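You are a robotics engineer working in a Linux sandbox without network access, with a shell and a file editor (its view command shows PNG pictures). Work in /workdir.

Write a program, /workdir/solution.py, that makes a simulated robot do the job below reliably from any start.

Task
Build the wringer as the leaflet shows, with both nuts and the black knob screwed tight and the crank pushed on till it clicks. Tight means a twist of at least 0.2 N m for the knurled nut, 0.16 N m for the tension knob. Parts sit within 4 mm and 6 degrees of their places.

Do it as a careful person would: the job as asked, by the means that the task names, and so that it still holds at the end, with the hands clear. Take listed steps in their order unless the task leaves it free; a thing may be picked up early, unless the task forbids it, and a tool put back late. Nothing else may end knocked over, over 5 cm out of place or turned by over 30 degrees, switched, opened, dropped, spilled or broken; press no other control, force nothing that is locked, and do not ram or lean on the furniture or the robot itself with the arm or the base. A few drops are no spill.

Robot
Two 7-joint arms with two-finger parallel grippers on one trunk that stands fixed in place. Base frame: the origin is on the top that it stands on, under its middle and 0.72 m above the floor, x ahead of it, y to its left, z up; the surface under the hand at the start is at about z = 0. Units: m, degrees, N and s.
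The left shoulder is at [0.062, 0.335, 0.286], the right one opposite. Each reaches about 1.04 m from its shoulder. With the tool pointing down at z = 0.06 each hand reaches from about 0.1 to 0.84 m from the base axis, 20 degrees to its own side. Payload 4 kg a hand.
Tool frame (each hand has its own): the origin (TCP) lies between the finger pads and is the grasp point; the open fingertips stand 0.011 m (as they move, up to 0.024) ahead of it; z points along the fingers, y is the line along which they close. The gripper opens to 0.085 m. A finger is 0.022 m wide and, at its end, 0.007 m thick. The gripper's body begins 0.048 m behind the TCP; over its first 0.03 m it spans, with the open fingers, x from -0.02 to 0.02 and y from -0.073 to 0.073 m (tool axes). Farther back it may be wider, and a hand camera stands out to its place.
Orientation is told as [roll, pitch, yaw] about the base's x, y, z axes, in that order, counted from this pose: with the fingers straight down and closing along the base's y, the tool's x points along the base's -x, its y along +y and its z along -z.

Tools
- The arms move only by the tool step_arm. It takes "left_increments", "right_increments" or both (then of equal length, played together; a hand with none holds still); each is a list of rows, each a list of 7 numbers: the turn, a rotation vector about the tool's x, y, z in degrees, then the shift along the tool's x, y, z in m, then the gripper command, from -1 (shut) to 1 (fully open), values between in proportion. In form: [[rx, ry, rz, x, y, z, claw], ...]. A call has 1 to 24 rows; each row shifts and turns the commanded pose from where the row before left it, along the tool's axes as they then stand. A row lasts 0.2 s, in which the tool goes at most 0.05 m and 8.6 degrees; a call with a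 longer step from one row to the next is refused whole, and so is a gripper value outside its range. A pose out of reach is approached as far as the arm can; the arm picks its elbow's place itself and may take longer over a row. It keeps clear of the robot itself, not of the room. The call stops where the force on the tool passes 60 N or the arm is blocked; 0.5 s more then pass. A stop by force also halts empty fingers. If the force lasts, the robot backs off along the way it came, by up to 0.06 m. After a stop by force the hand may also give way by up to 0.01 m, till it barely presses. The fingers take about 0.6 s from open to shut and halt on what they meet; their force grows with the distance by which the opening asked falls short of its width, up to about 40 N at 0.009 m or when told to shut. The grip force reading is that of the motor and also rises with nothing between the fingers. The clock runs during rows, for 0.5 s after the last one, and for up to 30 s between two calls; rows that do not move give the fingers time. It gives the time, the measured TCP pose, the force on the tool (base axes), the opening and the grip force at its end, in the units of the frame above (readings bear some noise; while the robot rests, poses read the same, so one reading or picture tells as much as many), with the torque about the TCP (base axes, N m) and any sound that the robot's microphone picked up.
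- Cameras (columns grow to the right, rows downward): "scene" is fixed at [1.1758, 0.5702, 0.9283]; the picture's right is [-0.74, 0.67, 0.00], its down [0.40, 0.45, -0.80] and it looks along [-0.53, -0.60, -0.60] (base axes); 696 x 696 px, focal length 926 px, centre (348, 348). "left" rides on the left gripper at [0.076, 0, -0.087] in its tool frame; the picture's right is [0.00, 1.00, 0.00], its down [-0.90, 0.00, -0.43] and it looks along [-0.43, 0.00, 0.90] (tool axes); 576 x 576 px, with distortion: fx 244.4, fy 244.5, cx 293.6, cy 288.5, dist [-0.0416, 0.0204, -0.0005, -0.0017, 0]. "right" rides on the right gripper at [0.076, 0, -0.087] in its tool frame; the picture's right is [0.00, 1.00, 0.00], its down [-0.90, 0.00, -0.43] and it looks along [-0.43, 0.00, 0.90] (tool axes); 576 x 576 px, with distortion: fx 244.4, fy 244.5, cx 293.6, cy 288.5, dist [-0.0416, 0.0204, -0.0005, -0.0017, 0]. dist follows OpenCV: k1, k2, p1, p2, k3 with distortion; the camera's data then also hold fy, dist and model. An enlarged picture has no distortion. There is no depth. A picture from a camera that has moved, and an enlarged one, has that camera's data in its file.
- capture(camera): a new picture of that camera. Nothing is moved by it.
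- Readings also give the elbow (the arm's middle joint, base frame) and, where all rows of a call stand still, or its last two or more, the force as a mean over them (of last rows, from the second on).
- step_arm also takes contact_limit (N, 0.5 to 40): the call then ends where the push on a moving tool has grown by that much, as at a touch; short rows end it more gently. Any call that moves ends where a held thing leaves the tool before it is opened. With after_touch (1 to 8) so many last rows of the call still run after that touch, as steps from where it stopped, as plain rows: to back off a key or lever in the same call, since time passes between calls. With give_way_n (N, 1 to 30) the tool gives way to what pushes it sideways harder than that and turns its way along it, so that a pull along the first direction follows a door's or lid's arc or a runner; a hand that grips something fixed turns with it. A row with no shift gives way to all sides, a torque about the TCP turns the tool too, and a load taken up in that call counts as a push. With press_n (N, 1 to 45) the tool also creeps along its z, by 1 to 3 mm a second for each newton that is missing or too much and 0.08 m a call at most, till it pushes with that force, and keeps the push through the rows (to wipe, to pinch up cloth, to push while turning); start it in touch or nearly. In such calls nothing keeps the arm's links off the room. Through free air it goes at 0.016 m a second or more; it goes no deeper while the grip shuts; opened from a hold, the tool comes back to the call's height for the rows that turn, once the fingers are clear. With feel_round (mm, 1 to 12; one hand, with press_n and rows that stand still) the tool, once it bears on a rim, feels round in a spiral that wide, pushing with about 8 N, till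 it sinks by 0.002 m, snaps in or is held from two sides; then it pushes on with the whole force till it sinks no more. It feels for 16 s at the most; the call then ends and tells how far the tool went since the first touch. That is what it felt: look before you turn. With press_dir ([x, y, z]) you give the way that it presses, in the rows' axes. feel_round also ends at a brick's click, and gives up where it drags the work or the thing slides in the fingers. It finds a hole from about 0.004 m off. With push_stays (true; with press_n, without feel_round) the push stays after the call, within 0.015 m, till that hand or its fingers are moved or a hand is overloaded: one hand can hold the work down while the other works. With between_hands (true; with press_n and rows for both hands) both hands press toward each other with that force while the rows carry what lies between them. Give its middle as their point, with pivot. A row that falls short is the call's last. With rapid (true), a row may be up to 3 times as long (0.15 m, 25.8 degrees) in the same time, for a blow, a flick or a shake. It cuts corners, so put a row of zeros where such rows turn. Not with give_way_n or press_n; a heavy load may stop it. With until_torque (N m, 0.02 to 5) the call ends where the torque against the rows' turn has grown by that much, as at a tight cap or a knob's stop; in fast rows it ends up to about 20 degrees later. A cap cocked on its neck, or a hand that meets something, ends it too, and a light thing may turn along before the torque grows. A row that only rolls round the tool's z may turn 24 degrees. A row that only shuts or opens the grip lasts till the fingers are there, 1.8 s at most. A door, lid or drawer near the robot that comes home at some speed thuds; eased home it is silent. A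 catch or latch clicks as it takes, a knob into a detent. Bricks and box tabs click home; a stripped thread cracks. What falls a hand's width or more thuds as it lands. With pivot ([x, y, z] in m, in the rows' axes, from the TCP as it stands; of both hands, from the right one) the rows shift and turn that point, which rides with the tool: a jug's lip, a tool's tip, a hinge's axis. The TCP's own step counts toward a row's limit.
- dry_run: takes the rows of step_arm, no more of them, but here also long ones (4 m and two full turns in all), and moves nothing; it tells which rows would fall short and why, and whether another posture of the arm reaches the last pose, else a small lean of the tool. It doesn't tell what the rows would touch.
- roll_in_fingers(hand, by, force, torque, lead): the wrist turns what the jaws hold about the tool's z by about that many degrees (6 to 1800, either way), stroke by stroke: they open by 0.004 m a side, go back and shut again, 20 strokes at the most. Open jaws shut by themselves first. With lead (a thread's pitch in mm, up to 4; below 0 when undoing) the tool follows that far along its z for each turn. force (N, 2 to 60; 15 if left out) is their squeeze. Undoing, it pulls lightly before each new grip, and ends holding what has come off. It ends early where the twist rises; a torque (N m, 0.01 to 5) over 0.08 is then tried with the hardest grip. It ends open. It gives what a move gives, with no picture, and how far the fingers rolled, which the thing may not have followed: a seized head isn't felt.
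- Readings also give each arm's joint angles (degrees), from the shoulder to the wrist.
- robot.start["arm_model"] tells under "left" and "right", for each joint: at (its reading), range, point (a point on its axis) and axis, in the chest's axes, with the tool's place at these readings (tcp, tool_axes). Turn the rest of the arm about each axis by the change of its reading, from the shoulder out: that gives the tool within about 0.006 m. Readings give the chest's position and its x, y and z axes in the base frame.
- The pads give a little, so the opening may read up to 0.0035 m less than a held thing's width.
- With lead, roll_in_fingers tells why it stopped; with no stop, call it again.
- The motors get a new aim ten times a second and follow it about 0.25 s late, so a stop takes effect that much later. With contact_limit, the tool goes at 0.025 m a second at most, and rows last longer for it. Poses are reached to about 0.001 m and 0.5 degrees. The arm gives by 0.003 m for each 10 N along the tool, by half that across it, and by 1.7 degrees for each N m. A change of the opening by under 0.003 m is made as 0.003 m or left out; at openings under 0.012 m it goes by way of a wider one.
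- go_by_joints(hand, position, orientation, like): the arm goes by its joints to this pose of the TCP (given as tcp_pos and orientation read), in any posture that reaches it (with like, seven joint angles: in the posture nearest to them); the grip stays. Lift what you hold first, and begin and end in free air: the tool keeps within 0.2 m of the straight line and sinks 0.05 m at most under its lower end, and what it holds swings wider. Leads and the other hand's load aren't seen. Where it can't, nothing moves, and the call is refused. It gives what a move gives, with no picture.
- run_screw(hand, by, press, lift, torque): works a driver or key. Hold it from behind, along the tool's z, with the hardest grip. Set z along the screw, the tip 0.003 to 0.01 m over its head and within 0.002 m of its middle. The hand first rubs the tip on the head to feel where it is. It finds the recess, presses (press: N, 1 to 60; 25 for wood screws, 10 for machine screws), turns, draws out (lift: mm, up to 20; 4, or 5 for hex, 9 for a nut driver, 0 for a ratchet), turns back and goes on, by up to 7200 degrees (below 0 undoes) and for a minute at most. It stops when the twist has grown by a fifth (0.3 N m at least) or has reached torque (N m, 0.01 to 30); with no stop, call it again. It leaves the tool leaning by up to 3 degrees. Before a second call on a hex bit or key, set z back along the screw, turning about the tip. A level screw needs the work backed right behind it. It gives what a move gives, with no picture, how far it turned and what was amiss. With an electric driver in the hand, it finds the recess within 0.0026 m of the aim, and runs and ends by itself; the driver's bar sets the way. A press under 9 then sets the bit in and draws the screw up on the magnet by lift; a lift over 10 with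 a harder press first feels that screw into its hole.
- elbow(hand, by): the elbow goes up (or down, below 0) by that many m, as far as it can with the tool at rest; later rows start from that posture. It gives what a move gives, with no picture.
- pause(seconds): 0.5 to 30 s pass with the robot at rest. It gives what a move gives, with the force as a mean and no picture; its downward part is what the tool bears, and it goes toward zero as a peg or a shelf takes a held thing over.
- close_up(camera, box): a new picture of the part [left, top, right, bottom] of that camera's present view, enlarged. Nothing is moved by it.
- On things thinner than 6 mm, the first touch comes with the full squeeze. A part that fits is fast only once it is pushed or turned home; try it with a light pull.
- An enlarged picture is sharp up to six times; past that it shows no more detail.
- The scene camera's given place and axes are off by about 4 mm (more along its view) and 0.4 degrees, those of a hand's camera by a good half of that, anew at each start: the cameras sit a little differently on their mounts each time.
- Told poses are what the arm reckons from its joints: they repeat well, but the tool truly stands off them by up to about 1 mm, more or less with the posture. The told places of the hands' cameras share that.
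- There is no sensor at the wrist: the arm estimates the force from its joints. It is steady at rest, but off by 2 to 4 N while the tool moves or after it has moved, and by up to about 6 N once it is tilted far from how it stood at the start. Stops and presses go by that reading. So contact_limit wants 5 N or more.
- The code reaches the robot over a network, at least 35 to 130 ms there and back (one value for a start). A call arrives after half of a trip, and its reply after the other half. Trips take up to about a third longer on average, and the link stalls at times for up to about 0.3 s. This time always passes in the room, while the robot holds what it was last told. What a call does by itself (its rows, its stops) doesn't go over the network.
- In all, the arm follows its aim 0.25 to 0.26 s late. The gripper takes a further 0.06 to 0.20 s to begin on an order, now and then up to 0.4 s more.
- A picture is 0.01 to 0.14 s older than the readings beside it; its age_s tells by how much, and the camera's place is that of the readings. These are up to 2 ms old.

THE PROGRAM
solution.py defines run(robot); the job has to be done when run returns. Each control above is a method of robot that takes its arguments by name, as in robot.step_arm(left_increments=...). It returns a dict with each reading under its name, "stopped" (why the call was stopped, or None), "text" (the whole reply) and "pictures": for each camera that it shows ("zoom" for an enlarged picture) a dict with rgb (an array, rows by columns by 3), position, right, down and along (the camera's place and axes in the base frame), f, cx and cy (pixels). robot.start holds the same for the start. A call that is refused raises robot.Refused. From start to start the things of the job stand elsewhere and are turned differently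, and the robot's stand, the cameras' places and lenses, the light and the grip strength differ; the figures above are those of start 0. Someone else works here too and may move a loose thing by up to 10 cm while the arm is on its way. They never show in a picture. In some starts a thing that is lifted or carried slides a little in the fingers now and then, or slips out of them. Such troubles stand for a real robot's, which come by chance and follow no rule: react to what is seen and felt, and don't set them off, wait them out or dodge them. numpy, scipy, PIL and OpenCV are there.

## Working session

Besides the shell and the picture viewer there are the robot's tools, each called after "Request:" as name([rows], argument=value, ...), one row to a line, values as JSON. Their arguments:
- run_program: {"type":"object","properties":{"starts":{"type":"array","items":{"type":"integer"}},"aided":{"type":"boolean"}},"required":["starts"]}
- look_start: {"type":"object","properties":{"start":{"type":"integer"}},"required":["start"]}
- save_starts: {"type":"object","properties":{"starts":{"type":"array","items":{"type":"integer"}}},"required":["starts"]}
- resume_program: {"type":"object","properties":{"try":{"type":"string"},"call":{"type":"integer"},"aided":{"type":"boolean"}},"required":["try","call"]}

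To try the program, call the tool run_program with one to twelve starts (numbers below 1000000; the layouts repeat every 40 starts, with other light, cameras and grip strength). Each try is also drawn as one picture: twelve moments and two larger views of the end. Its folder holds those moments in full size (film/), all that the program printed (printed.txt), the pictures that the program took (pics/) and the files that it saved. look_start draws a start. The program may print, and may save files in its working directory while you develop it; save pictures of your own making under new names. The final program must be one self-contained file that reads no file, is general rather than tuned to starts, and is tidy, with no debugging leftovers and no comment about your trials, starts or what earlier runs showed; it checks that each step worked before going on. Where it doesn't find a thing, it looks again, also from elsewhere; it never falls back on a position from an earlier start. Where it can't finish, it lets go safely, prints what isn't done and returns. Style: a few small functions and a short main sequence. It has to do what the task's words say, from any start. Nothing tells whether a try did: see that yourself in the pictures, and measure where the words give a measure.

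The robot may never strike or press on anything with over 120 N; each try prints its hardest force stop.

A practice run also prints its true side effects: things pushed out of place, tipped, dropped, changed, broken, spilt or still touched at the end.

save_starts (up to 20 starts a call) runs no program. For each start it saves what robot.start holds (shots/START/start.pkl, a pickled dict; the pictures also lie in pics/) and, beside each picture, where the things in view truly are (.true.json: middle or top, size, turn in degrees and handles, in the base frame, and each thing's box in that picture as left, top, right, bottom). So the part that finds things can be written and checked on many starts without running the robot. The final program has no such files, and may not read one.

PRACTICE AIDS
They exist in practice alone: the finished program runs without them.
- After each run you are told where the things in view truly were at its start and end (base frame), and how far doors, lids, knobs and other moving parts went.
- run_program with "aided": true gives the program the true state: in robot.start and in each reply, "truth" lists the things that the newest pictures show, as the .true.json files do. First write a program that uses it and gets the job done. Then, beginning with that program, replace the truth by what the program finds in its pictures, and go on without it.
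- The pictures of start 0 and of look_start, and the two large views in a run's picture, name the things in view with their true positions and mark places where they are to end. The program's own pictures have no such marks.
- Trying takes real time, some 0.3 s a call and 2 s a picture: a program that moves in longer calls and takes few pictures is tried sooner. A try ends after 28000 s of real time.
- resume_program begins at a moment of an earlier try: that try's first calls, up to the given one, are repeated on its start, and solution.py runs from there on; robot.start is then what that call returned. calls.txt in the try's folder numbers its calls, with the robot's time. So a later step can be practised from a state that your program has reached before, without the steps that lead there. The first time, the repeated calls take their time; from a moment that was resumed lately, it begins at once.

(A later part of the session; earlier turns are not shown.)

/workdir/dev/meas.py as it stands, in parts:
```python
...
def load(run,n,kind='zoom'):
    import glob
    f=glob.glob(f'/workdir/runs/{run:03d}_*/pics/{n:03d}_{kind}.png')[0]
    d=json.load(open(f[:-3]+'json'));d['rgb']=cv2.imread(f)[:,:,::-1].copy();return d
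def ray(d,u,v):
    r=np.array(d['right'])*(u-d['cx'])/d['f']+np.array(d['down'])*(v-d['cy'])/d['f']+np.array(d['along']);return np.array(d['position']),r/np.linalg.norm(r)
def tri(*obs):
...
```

```bash
cd /workdir; mkdir -p src; cat > src/10_geometry.py <<'E'
# ---------------------------------------------------------------- geometry (mm and degrees throughout)

X, Y, Z = np.eye(3)


def unit(v):
    v = np.asarray(v, float)
    return v / np.maximum(np.linalg.norm(v, axis=-1, keepdims=True), 1e-9)


def pose(position=(0, 0, 0), axes=np.eye(3)):
    result = np.eye(4)
    result[:3, :3], result[:3, 3] = axes, position
    return result


def shift(x=0.0, y=0.0, z=0.0):
    return pose((x, y, z))


def turn(axis, degrees):
    return pose(axes=Rotation.from_rotvec(unit(axis) * np.radians(degrees)).as_matrix())


def inverse(t):
    return pose(-t[:3, :3].T @ t[:3, 3], t[:3, :3].T)


def apply(t, points):
    return np.asarray(points, float) @ t[:3, :3].T + t[:3, 3]


def twist(step):
    """The pose for a shift (first three numbers) and a rotation vector (last three)."""
    return pose(step[:3], Rotation.from_rotvec(step[3:], degrees=True).as_matrix())


def untwist(t):
    return np.r_[t[:3, 3], Rotation.from_matrix(t[:3, :3]).as_rotvec(degrees=True)]


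def angle(a, b):
    return np.degrees(np.arccos(np.clip(unit(a) @ unit(b), -1, 1)))


def swing(a, b):
    """The shortest turn that takes direction a to direction b."""
    axis = np.cross(a, b)
    if np.linalg.norm(axis) < 1e-6:
        axis = np.cross(a, (0.3, 0.5, 0.8))
    return turn(axis, angle(a, b))


def box(x, y, z, chamfer=0.0):
    """Corners of a box from its three spans; the chamfer runs round its top."""
    x, y, z = sorted(x), sorted(y), sorted(z)
    corners = [(a, b, c) for a in x for b in y for c in (z[0], z[1] - chamfer)]
    if chamfer:
        corners += [(a, b, z[1]) for a in (x[0] + chamfer, x[1] - chamfer) for b in (y[0] + chamfer, y[1] - chamfer)]
    return np.array(corners, float)


def rod(profile, at=np.eye(4), sides=24):
    """Corners of a turned piece from (height, radius) pairs along the z of `at`."""
    a = np.arange(sides) * 2 * np.pi / sides
    return apply(at, np.vstack([np.c_[r * np.cos(a), r * np.sin(a), np.full(sides, z)] for z, r in profile]))


def hull_edges(corners):
    """The face planes of a convex piece, and its edges as (start, end, normal, normal)."""
    hull = ConvexHull(corners)
    planes = hull.equations
    same = np.abs(planes[:, None] - planes[None]).max(2) < 1e-4
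    face = same.argmax(1)
    edges = [(*corners[np.delete(hull.simplices[i], k)], planes[i, :3], planes[j, :3])
             for i in range(len(planes)) for k, j in enumerate(hull.neighbors[i]) if face[i] < face[j]]
    return planes[np.unique(face)], edges


class Shape:
    """A body made of convex pieces, with sample points along its edges and round the mouths of its holes."""

    def __init__(self, pieces, holes=(), bevel=0.0, spacing=2.0):
        self.pieces, self.bevel = pieces, bevel
        hulls = [hull_edges(p) for p in pieces]
        self.planes = np.vstack([planes for planes, _ in hulls])
        self.first = np.cumsum([0] + [len(planes) for planes, _ in hulls[:-1]])
        self.corners = np.vstack(pieces)
        self.middle = (self.corners.min(0) + self.corners.max(0)) / 2
        self.radius = np.linalg.norm(self.corners - self.middle, axis=1).max()
        samples = []
        for a, b, n1, n2 in (edge for _, edges in hulls for edge in edges):
            count = max(1, round(np.linalg.norm(b - a) / spacing))
            samples += [(a + (b - a) * (i + 0.5) / count, unit(b - a), n1, n2) for i in range(count)]
        samples = np.array(samples)
        beside = [self.distance(samples[:, 0] + 0.3 * samples[:, i] - 0.1 * samples[:, 5 - i]) < 0 for i in (2, 3)]
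        covered = self.distance(samples[:, 0] + 0.3 * unit(samples[:, 2] + samples[:, 3])) < 0
        samples = samples[~(beside[0] | beside[1]) & ~covered]
        self.skin = samples[:, 0]
        crease = (samples[:, 2] * samples[:, 3]).sum(1) < 0.85
        for at, radius in holes:
            ring = apply(at, [(radius * np.cos(a), radius * np.sin(a), 0) for a in np.arange(24) * np.pi / 12])
            samples = np.vstack([samples, [(p, unit(np.cross(at[:3, 2], p - at[:3, 3])), at[:3, 2], at[:3, 2]) for p in ring]])
        self.samples = samples
        self.crease = np.r_[crease, np.ones(len(samples) - len(crease), bool)]

    def distance(self, points):
        """Roughly how far each point lies outside the body; below zero inside."""
        heights = points @ self.planes[:, :3].T + self.planes[:, 3]
        return np.maximum.reduceat(heights, self.first, axis=1).min(1)

    def hides(self, points, eye, margin=-0.3):
        """Which points have the body, grown by the margin, between them and the eye."""
        rays = eye - points
        along = np.clip(((self.middle - points) * rays).sum(1) / (rays * rays).sum(1), 0, 1)
        near = np.linalg.norm(points + along[:, None] * rays - self.middle, axis=1) < self.radius + 3
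        hidden = np.zeros(len(points), bool)
        if near.any():
            height = points[near] @ self.planes[:, :3].T + self.planes[:, 3] - margin
            climb = rays[near] @ self.planes[:, :3].T
            crossing = -height / np.where(np.abs(climb) < 1e-9, 1e-9, climb)
            enter = np.maximum.reduceat(np.where(climb < 0, crossing, 0), self.first, axis=1)
            leave = np.minimum.reduceat(np.where(climb >= 0, crossing, 1), self.first, axis=1)
            hidden[near] = (np.maximum(enter, 0) < leave).any(1)
        return hidden

    def edges_from(self, eye):
        """Points, directions and outline flags of the edges that the body shows to the eye."""
        point, tangent, n1, n2 = self.samples.transpose(1, 0, 2)
        view = unit(eye - point)
        facing1, facing2 = (view * n1).sum(1), (view * n2).sum(1)
        outline = facing1 * facing2 < 0
        shown = outline | (self.crease & (facing1 > 0.1) & (facing2 > 0.1))
        shown[shown] = ~self.hides(point[shown], eye)
        point, tangent, n1, n2, view, outline = (a[shown] for a in (point, tangent, n1, n2, view, outline))
        sideways = unit(np.cross(tangent, view))
        flip = np.where((sideways * (n1 + n2)).sum(1) < 0, -1, 1)[:, None]
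        outward = np.where(outline[:, None], sideways * flip, unit(n1 + n2))
        core = point - self.bevel * (n1 + n2) / (1 + (n1 * n2).sum(1, keepdims=True))
        return core + self.bevel * outward, tangent * flip, outline

E
cat > src/00_head.py <<'E'
import itertools
from functools import lru_cache

import cv2
import numpy as np
from scipy.spatial import ConvexHull
from scipy.spatial.transform import Rotation

E
cat > dev/calib.py <<'E'
# joint fit of part dimensions, poses and camera offsets on tour pictures
import sys,glob,json
exec(open('/workdir/src/00_head.py').read());exec(open('/workdir/src/10_geometry.py').read())
from scipy.spatial import cKDTree
np.set_printoptions(precision=2,suppress=True,linewidth=170)
class Pic:
    def __init__(s,run,n,hand):
        f=glob.glob(f'/workdir/runs/{run:03d}_*/pics/{n:03d}_zoom.png')[0];d=json.load(open(f[:-3]+'json'))
        s.bgr=cv2.imread(f);s.name=f'{run}_{n}';s.hand=hand;s.f=d['f'];s.c=np.array([d['cx'],d['cy']])-0.5
        A=np.c_[d['right'],d['down'],d['along']];s.T0=pose(np.array(d['position'])*1000,Rotation.from_matrix(A).as_matrix());s.T=s.T0
        lab=cv2.cvtColor(s.bgr.astype(np.float32)/255,cv2.COLOR_BGR2Lab);lab[...,1:]*=1.5
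        s.img=cv2.GaussianBlur(lab,(0,0),0.8)
    def proj(s,p):
        c=apply(inverse(s.T),p);return c[:,:2]/c[:,2:]*s.f+s.c
def edges(sh,T,pic,occ=()):
    eye=pic.T[:3,3];p,t,o=sh.edges_from(apply(inverse(T),eye));P=apply(T,p);keep=np.ones(len(P),bool)
    for s2,T2 in occ:
        I=inverse(T2);keep&=~s2.hides(apply(I,P),apply(I,eye),0.5)
    uv=pic.proj(P);d=unit(pic.proj(P+t@T[:3,:3].T*0.1)-uv);n=np.c_[-d[:,1],d[:,0]]
    keep&=(uv>4).all(1)&(uv<pic.img.shape[0]-5).all(1)&(apply(inverse(pic.T),P)[:,2]>10)
    return P[keep],uv[keep],n[keep],o[keep]
def search(pic,uv,n,reach):
    k=np.arange(-int(reach)-2,int(reach)+3);t=np.c_[n[:,1],-n[:,0]];prof=0
    for a in(-2,0,2):
        g=(uv[:,None]+a*t[:,None]+k[None,:,None]*n[:,None]).astype(np.float32)
        prof=prof+cv2.remap(pic.img,g[...,0],g[...,1],cv2.INTER_LINEAR,borderMode=cv2.BORDER_REPLICATE)/3
    g=np.linalg.norm(prof[:,2:]-prof[:,:-2],axis=2)/2;a,b,c=g[:,:-2],g[:,1:-1],g[:,2:]
    peak=(b>a)&(b>=c)&(b>0.8);off=k[2:-2]+0.5*(a-c)/np.minimum(a-2*b+c,-1e-6)
    sc=np.where(peak,np.minimum(b,8)*np.exp(-0.5*(off/(reach*0.6))**2),0);j=sc.argmax(1);i=np.arange(len(j))
    return np.where(sc[i,j]>0,off[i,j],0),np.where(sc[i,j]>0,np.minimum(b[i,j],5)/5,0)
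def draw(pic,items,out=None,scale=1):
    im=cv2.resize(pic.bgr,None,fx=scale,fy=scale,interpolation=cv2.INTER_CUBIC)
    for sh,T in items:
        P,uv,n,o=edges(sh,T,pic,[x for x in items if x[0] is not sh or x[1] is not T])
        for (u,v),oo in zip(uv,o):cv2.circle(im,(int((u+.5)*scale),int((v+.5)*scale)),1,(0,255,0) if oo else (255,0,255),-1)
    cv2.putText(im,pic.name,(4,16),0,0.5,(0,0,255),1)
    return im
def sheet(ims,out,cols=3):
    while len(ims)%cols:ims.append(ims[0]*0)
    cv2.imwrite(out,np.vstack([np.hstack(ims[i:i+cols]) for i in range(0,len(ims),cols)]),[1,88])
def calibrate(objs,pics,cams,reaches,camsig=(2,0.25),quiet=False):
    """objs: dict name -> dict(build,par,free,T,sig(6),pics)"""
    for p in pics.values():
        if not hasattr(p,'e'):p.e=np.zeros(6)
    def place(p):p.T=p.T0@twist(cams[p.hand]+p.e)
    for it,(reach,dims) in enumerate(reaches):
        idx={};n=0
        def slot(k,m):
            nonlocal n;idx[k]=np.arange(n,n+m);n+=m
        for h in cams:slot(h,6)
        for k in pics:slot(k,6)
        for k,o in objs.items():slot(k,6);slot((k,'d'),len(o['free']));o.setdefault('T0',o['T']);o.setdefault('par0',dict(o['par']));o['sh']=o['build'](**o['par'])
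        H=np.zeros((n,n));g=np.zeros(n)
        def prior(i,val,sig):H[i,i]+=1/np.array(sig,float)**2;g[i]-=np.array(val)/np.array(sig,float)**2
        for h in cams:prior(idx[h],cams[h],[camsig[0]]*3+[camsig[1]]*3)
        for k,p in pics.items():prior(idx[k],p.e,[0.35]*3+[0.04]*3);place(p)
        for k,o in objs.items():
            prior(idx[k],untwist(inverse(o['T0'])@o['T']),o['sig']);prior(idx[k,'d'],[o['par'][f]-o['par0'][f] for f in o['free']],[2 if dims else 1e-3]*len(o['free']))
            alt=[o['build'](**{**o['par'],f:o['par'][f]+0.05}) for f in o['free']] if dims else []
            res=[]
            for pk in o['pics']:
                p=pics[pk];P,uv,nr,ol=edges(o['sh'],o['T'],p,[(q['sh'],q['T']) for q in objs.values() if q is not o])
                if len(P)<5:continue
                pxmm=p.f/np.median(apply(inverse(p.T),P)[:,2]);r=max(2.5,reach*pxmm);off,w=search(p,uv,nr,r)
                w=w/(1+(off/(0.35*r))**2)/(1.5*pxmm*0.5)**2*min(1,300/len(P));J=np.zeros((len(P),n));res.append(np.median(np.abs(off[w>0]))/pxmm if (w>0).any() else 9)
                for a in range(6):
                    d=twist(np.eye(6)[a]*0.01);J[:,idx[k][a]]=((p.proj(apply(o['T']@d@inverse(o['T']),P))-uv)*nr).sum(1)/0.01
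                    J[:,idx[pk][a]]=J[:,idx[p.hand][a]]=((p.proj(apply(p.T@inverse(d)@inverse(p.T),P))-uv)*nr).sum(1)/0.01
                for a,s2 in enumerate(alt):
                    p2,t2,_=s2.edges_from(apply(inverse(o['T']),p.T[:3,3]));P2=apply(o['T'],p2);dd,j=cKDTree(P2).query(P);t2=t2[j]@o['T'][:3,:3].T
                    dv=P2[j]-P;dv-=t2*(dv*t2).sum(1,keepdims=True);dv[np.linalg.norm(dv,axis=1)>0.12]=0
                    J[:,idx[k,'d'][a]]=((p.proj(P+dv)-uv)*nr).sum(1)/0.05
                H+=J.T@(J*w[:,None]);g+=J.T@(w*off)
            o['res']=np.array(res)
        x=np.linalg.solve(H,g);sd=np.sqrt(np.diag(np.linalg.inv(H)))
        for h in cams:cams[h]=cams[h]+x[idx[h]]
        for k,p in pics.items():p.e=p.e+x[idx[k]];place(p)
        for k,o in objs.items():
            o['T']=o['T']@twist(x[idx[k]])
            for f,i in zip(o['free'],idx[k,'d']):o['par'][f]+=x[i]
            o['sh']=o['build'](**o['par'])
    for h in cams:print(h,cams[h],sd[idx[h]])
    for k,o in objs.items():
        print(k,untwist(o['T']),'res',o['res']);print('   ',', '.join(f"{f}={o['par'][f]:.2f}({sd[i]:.2f})" for f,i in zip(o['free'],idx[k,'d'])))
E
cat > dev/cal1.py <<'E'
exec(open('/workdir/dev/calib.py').read())
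def frame(px,py,pz0,pz,xi,xo,yi,yo,zs,zt,ch,sx,sy,sr,sz,ax,az0,az1,ayi,ayo,lx0,lx1,gx,gy,gr,gz,rx0,rx1,ry0,ry1,rz,ey0,ey1,ex,bev):
    P=[box((-px,px),(-py,py),(pz0,pz),1.2)]
    for s in(1,-1):
        y=(s*yi,s*yo)
        P+=[box((-xo,xo),y,(pz,zs)),box((xi,xo),y,(zs,zt),ch),box((-xi,-xo),y,(zs,zt),ch),rod([(zt,sr),(sz-1,sr),(sz,sr-1)],shift(-s*sx,s*sy)),
            box((xo,ax),(s*ayi,s*ayo),(az0,az1)),box((lx0,lx1),(s*ayi,s*ayo),(pz,az0)),rod([(az1,gr),(gz-1,gr),(gz,gr-1)],shift(gx,s*gy)),box((-ex,ex),(s*ey0,s*ey1),(pz,rz),1)]
        P+=[box((t*rx0,t*rx1),(s*ry0,s*ry1),(pz,rz),1) for t in(1,-1)]
    return Shape(P,bevel=bev,spacing=3)
FP=dict(px=71,py=147,pz0=9,pz=21,xi=15,xo=31,yi=118,yo=132,zs=72,zt=198,ch=2,sx=23,sy=125,sr=3,sz=223,ax=76,az0=89,az1=99,ayi=118,ayo=132,lx0=56,lx1=68,gx=62,gy=125,gr=4,gz=113,rx0=31,rx1=36,ry0=58,ry1=82,rz=26,ey0=102,ey1=107,ex=12,bev=0.4)
pics={}
def add(run,ns,h):
    for n in ns:pics[f'{run}_{n}']=Pic(run,n,h)
    return [f'{run}_{n}' for n in ns]
fp=add(5,[41,42,43,48],'right')+add(6,[23,24,29,30],'left')+add(6,[40,41,42,45,46,47,50,51,52,55,56,57],'right')
objs={'frame':dict(build=frame,par=FP,free=[k for k in FP if k not in('bev','pz0')],T=shift(350,-330,0),sig=[2,2,.3,.05,.05,.2],pics=fp)}
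cams={'left':np.zeros(6),'right':np.zeros(6)}
if __name__=='__main__':
    calibrate(objs,pics,cams,[(5,0),(4,0),(3,0),(3,0),(2.5,1),(2,1),(1.5,1),(1,1),(.8,1),(.6,1)])
    o=objs['frame'];sheet([draw(pics[k],[(o['sh'],o['T'])]) for k in['5_41','5_42','6_23','6_29','6_45','6_56']],'/workdir/pics/m1.jpg')
    for k,p in pics.items():print(k,p.e)
E
time python3 dev/cal1.py
```

```text
left [-1.77 -0.95 -0.16 -0.06  0.28 -0.1 ] [0.51 0.5  0.72 0.04 0.05 0.06]
right [ 1.25  0.04  4.67 -0.07  0.01  0.09] [0.17 0.3  0.59 0.02 0.04 0.06]
frame [ 349.77 -329.65    0.08    0.03    0.05    0.02] res [0.28 0.13 0.12 0.47 0.26 0.25 0.22 0.16 0.32 0.1  0.13 0.4  0.43 0.14 0.45 0.17 0.43 0.24 0.14 0.11]
    px=71.92(0.11), py=148.16(0.19), pz=21.65(0.52), xi=15.11(0.03), xo=30.98(0.04), yi=119.18(0.14), yo=131.19(0.15), zs=75.71(0.52), zt=196.79(0.51), ch=1.86(0.06), sx=23.01(0.06), sy=125.16(0.16), sr=2.98(0.04), sz=222.73(0.53), ax=78.01(0.15), az0=86.77(0.51), az1=98.01(0.50), ayi=119.44(0.15), ayo=131.12(0.17), lx0=56.79(0.12), lx1=69.55(0.12), gx=62.14(0.09), gy=125.17(0.16), gr=3.88(0.04), gz=112.50(0.50), rx0=30.82(0.10), rx1=35.70(0.09), ry0=57.98(0.17), ry1=82.27(0.20), rz=24.43(0.53), ey0=101.99(0.18), ey1=106.79(0.18), ex=11.93(0.17)
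5_41 [-0.1   0.08  0.22  0.02 -0.   -0.01]
5_42 [ 0.08  0.09  0.09 -0.02  0.01 -0.  ]
5_43 [-0.09  0.05 -0.03 -0.02 -0.01 -0.  ]
5_48 [-0.19 -0.19  0.01  0.   -0.01 -0.01]
6_23 [-0.16  0.   -0.06  0.01  0.   -0.02]
6_24 [-0.2   0.06  0.11 -0.01 -0.01 -0.01]
6_29 [ 0.14  0.05  0.   -0.01  0.01  0.01]
6_30 [ 0.17 -0.14 -0.05  0.01  0.01  0.02]
6_40 [ 0.05  0.04 -0.   -0.01  0.01  0.  ]
6_41 [ 0.12  0.02  0.04 -0.    0.01 -0.  ]
6_42 [ 0.12 -0.01 -0.02 -0.    0.    0.  ]
6_45 [-0.    0.15  0.17 -0.03  0.01  0.04]
6_46 [ 0.27 -0.47 -0.47  0.06  0.02  0.01]
6_47 [ 0.04  0.3   0.06 -0.02 -0.   -0.  ]
6_50 [ 0.08 -0.    0.05  0.   -0.02 -0.03]
6_51 [ 0.15  0.05 -0.   -0.    0.01  0.01]
6_52 [-0.12 -0.07 -0.03  0.01 -0.01  0.  ]
6_55 [-0.13 -0.03  0.07 -0.01 -0.01 -0.01]
6_56 [-0.14  0.   -0.01  0.   -0.02 -0.  ]
6_57 [-0.08 -0.02 -0.03  0.01 -0.   -0.  ]
real	0m50.450s
user	1m34.293s
sys	0m5.052s
```

View /workdir/pics/m1.jpg

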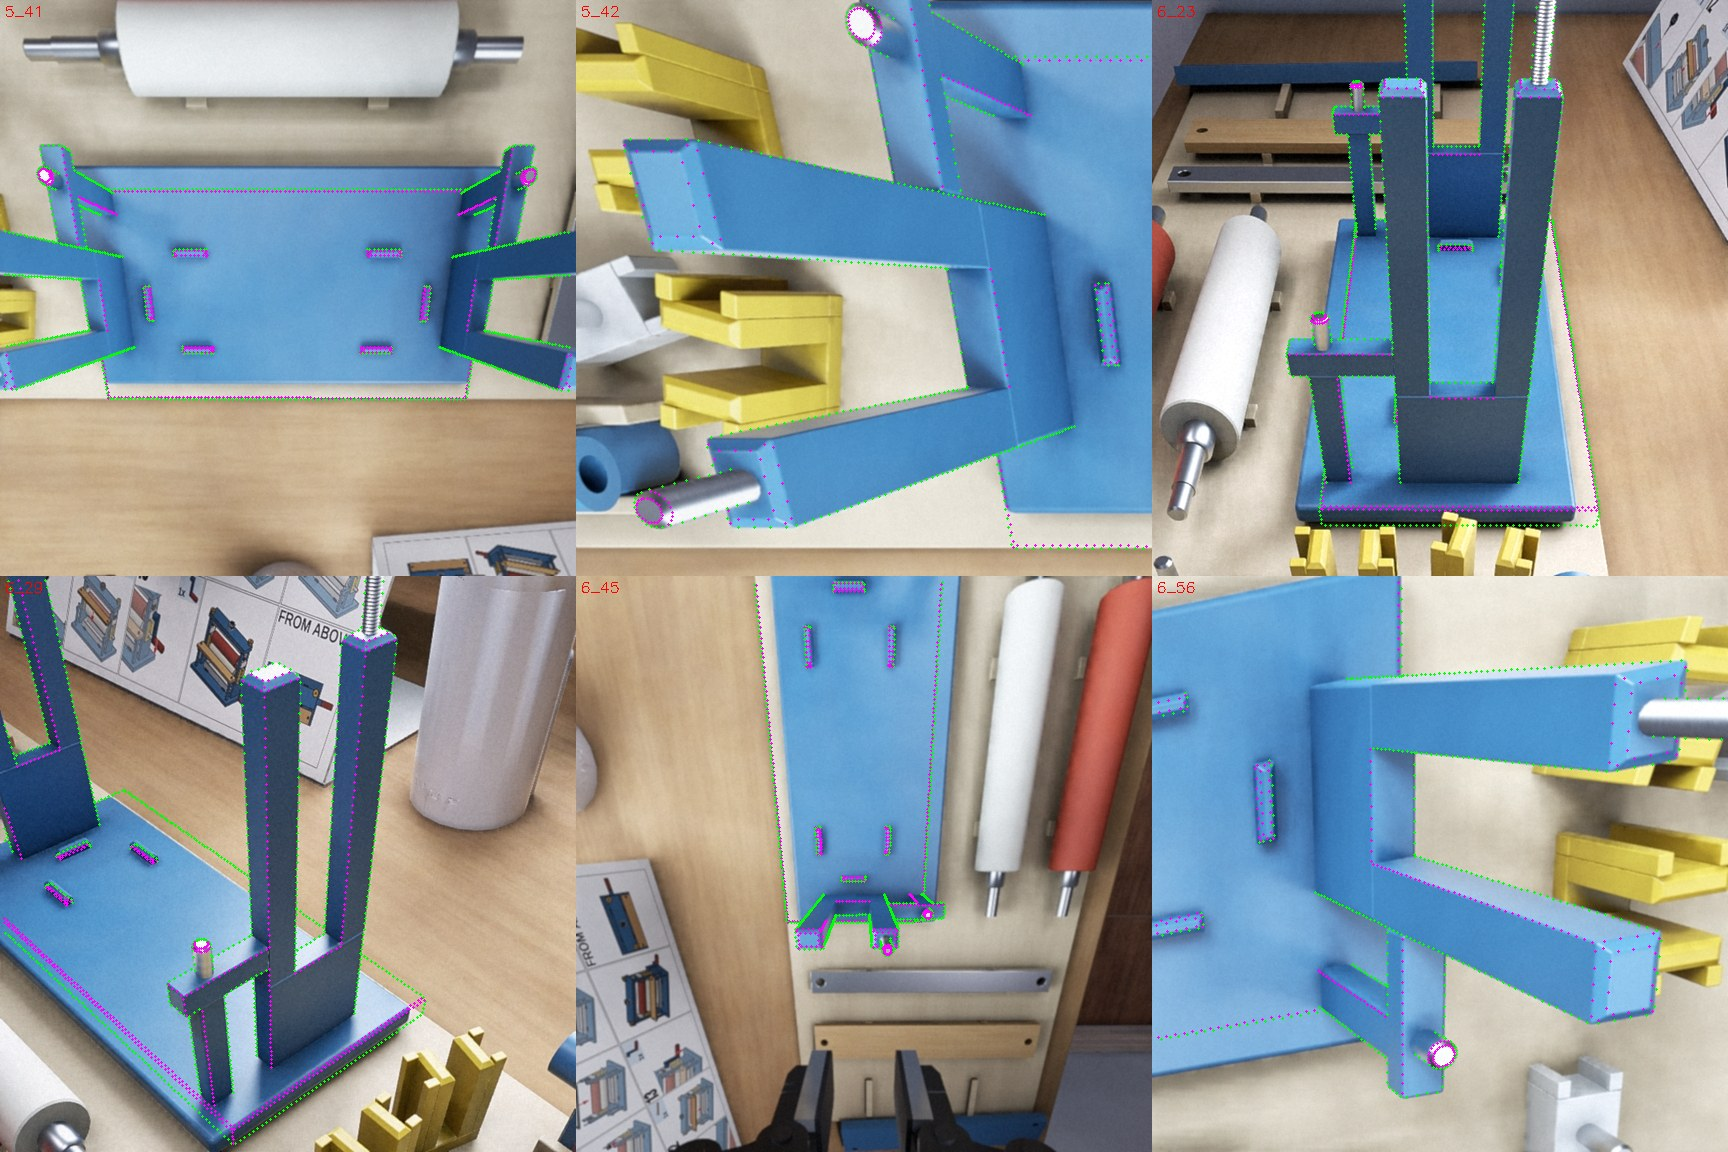

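```bash
cd /workdir; sed -i 's/def frame(px,/def frame(px0,px,/; s/box((-px,px),(-py,py)/box((px0,px),(-py,py)/; s/^FP=dict.*/FP=dict(px0=-60,px=84,py=148,pz0=9,pz=21,xi=15,xo=31,yi=119,yo=131,zs=75,zt=196,ch=2,sx=23,sy=125,sr=3,sz=222,ax=78,az0=86,az1=97,ayi=119,ayo=131,lx0=56,lx1=68,gx=62,gy=125,gr=4,gz=112,rx0=31,rx1=36,ry0=58,ry1=82,rz=25,ey0=102,ey1=107,ex=12,bev=0.4)/' dev/cal1.py
cat > dev/cal2.py <<'E'
import os;os.environ['OMP_NUM_THREADS']=os.environ['OPENBLAS_NUM_THREADS']='1'
src=open('/workdir/dev/cal1.py').read().split("if __name__")[0];exec(src)
AY=turn(X,-90)
def fork(bx,y,zb,sx,zt,ch,lx,ly,lz):
    P=[box((-bx,bx),(-y,y),(0,zb))]
    for s in(1,-1):
        P+=[box((s*sx,s*bx),(-y,y),(zb,zt),ch)]+[box((s*bx,s*lx),(t*ly,t*y),(0,lz)) for t in(1,-1)]
    return Shape(P,bevel=.4,spacing=1.5)
def block(bx,y,zb,lx,ly,r,zt,ch):
    return Shape([box((-bx,bx),(-y,y),(0,zb)),rod([(zb,r),(zt-ch,r),(zt,r-ch)])]+[box((s*bx,s*lx),(t*ly,t*y),(0,zb)) for t in(1,-1) for s in(1,-1)],bevel=.3,spacing=1.5)
def buf(r,h,ri):return Shape([rod([(0,r),(h,r)])],[(shift(z=h),ri),(turn(X,180),ri)],spacing=1.5)
def nut(r,rc,zc,h,ri):return Shape([rod([(0,rc),(zc,rc)]),rod([(zc,r),(h,r)])],[(shift(z=h),ri),(turn(X,180),ri)],spacing=1.5)
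def knob(rs,zs,rn,zn,r,h,c0,c1):return Shape([rod([(0,rs-.7),(.7,rs),(zs,rs)]),rod([(zs,rn),(zn,rn)]),rod([(zn,r-c0),(zn+c0,r),(h-c1,r),(h,r-c1)])],spacing=1.5)
def pan(x,y,h,w,fl):return Shape([box((-x,x),(-y,y),(0,fl))]+[box((s*x,s*(x-w)),(-y,y),(fl,h)) for s in(1,-1)]+[box((-x+w,x-w),(s*y,s*(y-w)),(fl,h)) for s in(1,-1)],spacing=3)
def roller(r,yb,rc,yc,cc,ra,ya,rs=0,ys=0):
    return Shape([rod([(-yb,r-1),(1-yb,r),(yb-1,r),(yb,r-1)],AY,32),rod([(-yc,rc-cc),(cc-yc,rc),(yc-cc,rc),(yc,rc-cc)],AY),rod([(-ya,ra),(ya,ra)],AY)]+([rod([(ya,rs),(ys-.7,rs),(ys,rs-.7)],AY)] if rs else []),spacing=3)
def plate(x,y,h,hx,hy,r,rc=0,bev=.3):
    H=[(shift(-s*hx,s*hy,h),r) for s in(1,-1)]+([(shift(z=h),rc)] if rc else [])
    return Shape([box((-x,x),(-y,y),(0,h))],H,bevel=bev,spacing=3)
def crank(r,yh,ri,ax,ya,zt,zb,zh,rh,ye,c):
    arm=np.array([(s*a,y,z) for s in(1,-1) for y in(yh,ya) for a,z in((ax-c,zt),(ax-c*.3,zt-c*.3),(ax,zt-c),(ax,c-zb),(ax-c*.3,c*.3-zb),(ax-c,-zb))])
    return Shape([rod([(0,r),(yh,r)],AY),arm,rod([(ya,rh),(ye-3,rh),(ye,rh-2)],shift(z=-zh)@AY)],[(turn(X,90),ri)],spacing=1.5)
def cradle(xi,xo,y0,y1,h):return Shape([box((s*xi,s*xo),(y0,y1),(0,h)) for s in(1,-1)],bevel=.4)
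def board(x0,x1,y0,y1):return Shape([box((x0,x1),(y0,y1),(0,9))],bevel=.4,spacing=6)
L=lambda r,*n:add(r,n,'left');Rr=lambda r,*n:add(r,n,'right')
def ob(name,build,par,T,pp,sig=(.6,.6,.3,.2,.2,.6),fix=()):objs[name]=dict(build=build,par=par,free=[k for k in par if k not in fix],T=T,sig=list(sig),pics=pp)
ob('fork',fork,dict(bx=14.2,y=11,zb=12,sx=5.6,zt=60,ch=2.5,lx=21,ly=6.8,lz=57),shift(400,-115,9),L(5,6,15,32)+L(6,29)+Rr(5,42),fix=('zt',))
ob('block',block,dict(bx=14.2,y=11,zb=22,lx=21,ly=6.8,r=4,zt=45,ch=1),shift(480,-120,9),L(5,7,13,33)+L(6,26,32))
ob('block2',block,dict(bx=14.2,y=11,zb=22,lx=21,ly=6.8,r=4,zt=45,ch=1),shift(353,-65,9)@turn(Z,107),L(5,8,34)+L(6,25,31))
ob('buf',buf,dict(r=10.7,h=16,ri=4.5),shift(542,-78,9),L(5,14,35))
ob('buf2',buf,dict(r=10.7,h=16,ri=4.5),shift(578,-148,9),L(5,35)+L(6,26))
ob('stand',buf,dict(r=10,h=24,ri=4.5),shift(503,-5,9),L(5,20,22,35))
ob('nut',nut,dict(r=13.5,rc=7,zc=5,h=15,ri=3),shift(541,113,13.5)@turn(Z,-2)@turn(X,-90)@shift(z=-7.5),L(5,21),sig=(.5,.5,.5,2,2,.01),fix=('h',))
ob('knob',knob,dict(rs=3,zs=23,rn=7,zn=31,r=17,h=46,c0=1.5,c1=2.5),shift(530,32,26.5)@turn(Z,97)@turn(X,-90)@shift(z=-23),L(5,20),sig=(.5,.5,.5,2,2,.01))
ob('pan',pan,dict(x=29,y=100,h=24,w=2,fl=2),shift(379,106,20)@turn(Z,88)@turn(Y,15)@shift(z=-12),L(5,27),sig=(.5,.5,.5,1,1,1),fix=('fl',))
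ob('drive',roller,dict(r=21,yb=102,rc=9,yc=113,cc=2,ra=5,ya=141,rs=4,ys=159),shift(491,-330,30),Rr(5,48,49,50,41)+L(6,26,32),sig=(.5,.5,.5,.2,.01,.2))
ob('press',roller,dict(r=21,yb=102,rc=9,yc=113,cc=2,ra=5,ya=141),shift(564,-330,30),Rr(5,48,49,50)+L(6,26),sig=(.5,.5,.5,.2,.01,.2))
ob('bar',plate,dict(x=13,y=136,h=8,hx=0,hy=125,r=4.7),shift(435,-545,17)@turn(Z,90),Rr(5,55,56,57)+Rr(6,45,61),fix=('hx',))
ob('feed',plate,dict(x=23,y=136,h=8,hx=0,hy=125,r=4.7),shift(435,-623,17)@turn(Z,90),Rr(5,55,56,58)+Rr(6,45,61),fix=('hx',))
ob('bridge',plate,dict(x=30,y=140,h=14,hx=23,hy=125,r=3.7,rc=3,bev=1.0),shift(468,-776,15.5)@turn(Z,93)@turn(Y,-17)@shift(z=-7),Rr(5,55,58)+Rr(6,61,62),sig=(.5,.5,.5,1,1,1),fix=('bev',))
ob('crank',crank,dict(r=10.5,yh=18,ri=4.3,ax=10,ya=26,zt=11,zb=68,zh=58,rh=9.5,ye=82,c=4),shift(311,-85,77),L(5,8,34)+L(6,25,31)+Rr(6,37),sig=(.5,.5,.5,.5,.5,.5))
ob('cradle',cradle,dict(xi=11.5,xo=16.5,y0=-28,y1=30,h=34),shift(311,-40,9),L(5,8,34)+L(6,25,31)+Rr(6,37),sig=(.5,.01,.1,.1,.1,.1))
cams['left']=np.array([-1.77,-0.95,-0.16,-0.06,0.28,-0.1]);cams['right']=np.array([1.25,0.04,4.0,-0.07,0.01,0.09])
def show(ks,out):sheet([draw(pics[k],[(o['sh'],o['T']) for o in objs.values()]) for k in ks],out)
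if __name__=='__main__':
    calibrate(objs,pics,cams,[(3,0),(2.5,1),(2.5,1),(2,1),(1.5,1),(1,1),(.8,1),(.6,1)])
    show(['5_32','5_33','5_20','5_21','5_22','5_27','6_25','6_31','6_62'],'/workdir/pics/m1.jpg')
    import pickle;pickle.dump(({k:(o['par'],o['T']) for k,o in objs.items()},cams),open('/workdir/dev/cal2.pkl','wb'))
E
time python3 dev/cal2.py
```

```text
left [-2.13 -2.7   0.43 -0.07  0.2   0.02] [0.18 0.19 0.23 0.03 0.03 0.03]
right [ 1.53  0.2   4.76 -0.05 -0.04  0.17] [0.15 0.14 0.2  0.02 0.02 0.03]
frame [ 350.06 -329.44    0.07    0.04    0.01   -0.07] res [0.33 0.13 0.11 0.46 0.3  0.21 0.22 0.14 0.32 0.12 0.14 0.44 0.44 0.16 0.43 0.21 0.48 0.26 0.16 0.13]
    px0=-59.91(0.08), px=85.14(0.08), py=147.61(0.12), pz=23.36(0.28), xi=15.05(0.03), xo=30.86(0.03), yi=118.76(0.08), yo=130.69(0.09), zs=77.30(0.29), zt=197.61(0.27), ch=1.86(0.06), sx=22.97(0.06), sy=124.77(0.11), sr=2.97(0.04), sz=223.38(0.29), ax=77.73(0.12), az0=88.07(0.30), az1=99.27(0.28), ayi=119.02(0.10), ayo=130.62(0.12), lx0=56.60(0.11), lx1=69.33(0.11), gx=61.88(0.07), gy=124.71(0.10), gr=3.86(0.04), gz=113.72(0.27), rx0=31.06(0.10), rx1=35.44(0.08), ry0=58.07(0.18), ry1=81.70(0.18), rz=27.16(0.33), ey0=100.99(0.17), ey1=106.22(0.14), ex=11.85(0.16)
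fork [ 400.39 -114.78    8.6     0.09   -0.03   -0.04] res [0.05 0.04 0.06 0.12 0.11]
    bx=14.59(0.07), y=10.92(0.05), zb=8.98(0.30), sx=6.48(0.05), ch=1.87(0.07), lx=20.90(0.06), ly=6.64(0.08), lz=59.77(0.16)
block [ 480.14 -119.8     8.92   -0.01   -0.     -0.04] res [0.05 0.04 0.06 0.05 0.04]
    bx=14.56(0.09), y=10.94(0.06), zb=21.55(0.21), lx=20.88(0.07), ly=6.69(0.09), r=3.97(0.05), zt=44.77(0.23), ch=1.17(0.09)
block2 [353.38 -64.87   8.92  -0.02  -0.05 106.63] res [0.06 0.07 0.06 0.05]
    bx=14.49(0.10), y=10.93(0.05), zb=21.74(0.25), lx=20.89(0.10), ly=6.59(0.07), r=3.96(0.06), zt=44.81(0.27), ch=1.16(0.10)
buf [541.97 -78.04   8.99   0.01   0.     0.01] res [0.02 0.02]
    r=10.96(0.07), h=15.86(0.24), ri=4.47(0.12)
buf2 [ 577.95 -147.85    8.96   -0.     -0.     -0.01] res [0.05 0.04]
    r=10.95(0.08), h=15.81(0.20), ri=4.41(0.16)
stand [502.73  -5.3    8.96   0.03  -0.02   0.02] res [0.04 0.07 0.42]
    r=11.39(0.11), h=21.73(0.59), ri=5.07(0.13)
nut [540.71 105.66  13.51 -89.33   1.8   -1.82] res [0.1]
    r=13.54(0.18), rc=7.69(0.25), zc=5.05(0.23), ri=3.30(0.27)
knob [552.88  34.48  26.49 -64.5  -75.65  76.1 ] res [0.22]
    rs=2.54(0.43), zs=23.25(0.71), rn=6.58(0.41), zn=30.75(0.67), r=17.34(0.99), h=45.43(1.47), c0=1.46(0.72), c1=3.07(1.47)
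pan [379.27 102.69   8.39 -11.    12.03  87.35] res [0.22]
    x=27.71(0.22), y=99.56(0.64), h=23.40(1.23), w=0.33(0.11)
drive [ 490.49 -329.66   29.52    0.1    -0.     -0.09] res [0.34 0.21 0.18 0.15 0.14 0.22]
    r=20.91(0.05), yb=99.68(0.21), rc=8.66(0.14), yc=112.50(0.16), cc=1.31(0.20), ra=5.62(0.07), ya=140.75(0.16), rs=4.77(0.08), ys=158.37(0.17)
press [ 563.33 -329.69   29.68   -0.02    0.     -0.12] res [0.06 0.11 0.11 0.09]
    r=20.90(0.05), yb=99.42(0.31), rc=8.92(0.14), yc=112.48(0.22), cc=1.44(0.23), ra=5.86(0.09), ya=140.56(0.21)
bar [ 435.21 -544.47   17.07   -0.14    0.1    89.97] res [0.21 0.13 0.23 0.38 0.27]
    x=12.98(0.04), y=136.28(0.16), h=3.65(0.27), hy=125.34(0.17), r=4.56(0.10)
feed [ 435.03 -623.     18.26    0.09    0.05   89.92] res [0.06 0.05 0.05 0.28 0.07]
    x=23.10(0.04), y=136.80(0.15), h=1.46(0.24), hy=125.76(0.15), r=4.24(0.08)
bridge [ 467.95 -773.36    8.14   13.09  -13.04   92.16] res [0.1  0.08 0.1  0.11]
    x=30.20(0.23), y=139.72(0.33), h=14.40(0.18), hx=22.43(0.24), hy=124.20(0.28), r=3.27(0.11), rc=4.20(0.10)
crank [311.59 -84.84  77.28   0.06   0.78   0.09] res [0.07 0.14 0.08 0.05 0.17]
    r=10.44(0.06), yh=19.14(0.13), ri=5.17(0.19), ax=10.21(0.06), ya=25.73(0.11), zt=10.11(0.20), zb=67.10(0.67), zh=58.01(0.30), rh=10.56(0.13), ye=81.36(0.24), c=4.03(0.38)
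cradle [310.48 -40.     8.99   0.01   0.     0.04] res [0.04 0.03 0.06 0.04 0.12]
    xi=10.99(0.05), xo=16.91(0.05), y0=-30.01(0.48), y1=29.23(0.45), h=31.48(0.21)
real	1m12.011s
user	1m11.288s
sys	0m0.748s
```

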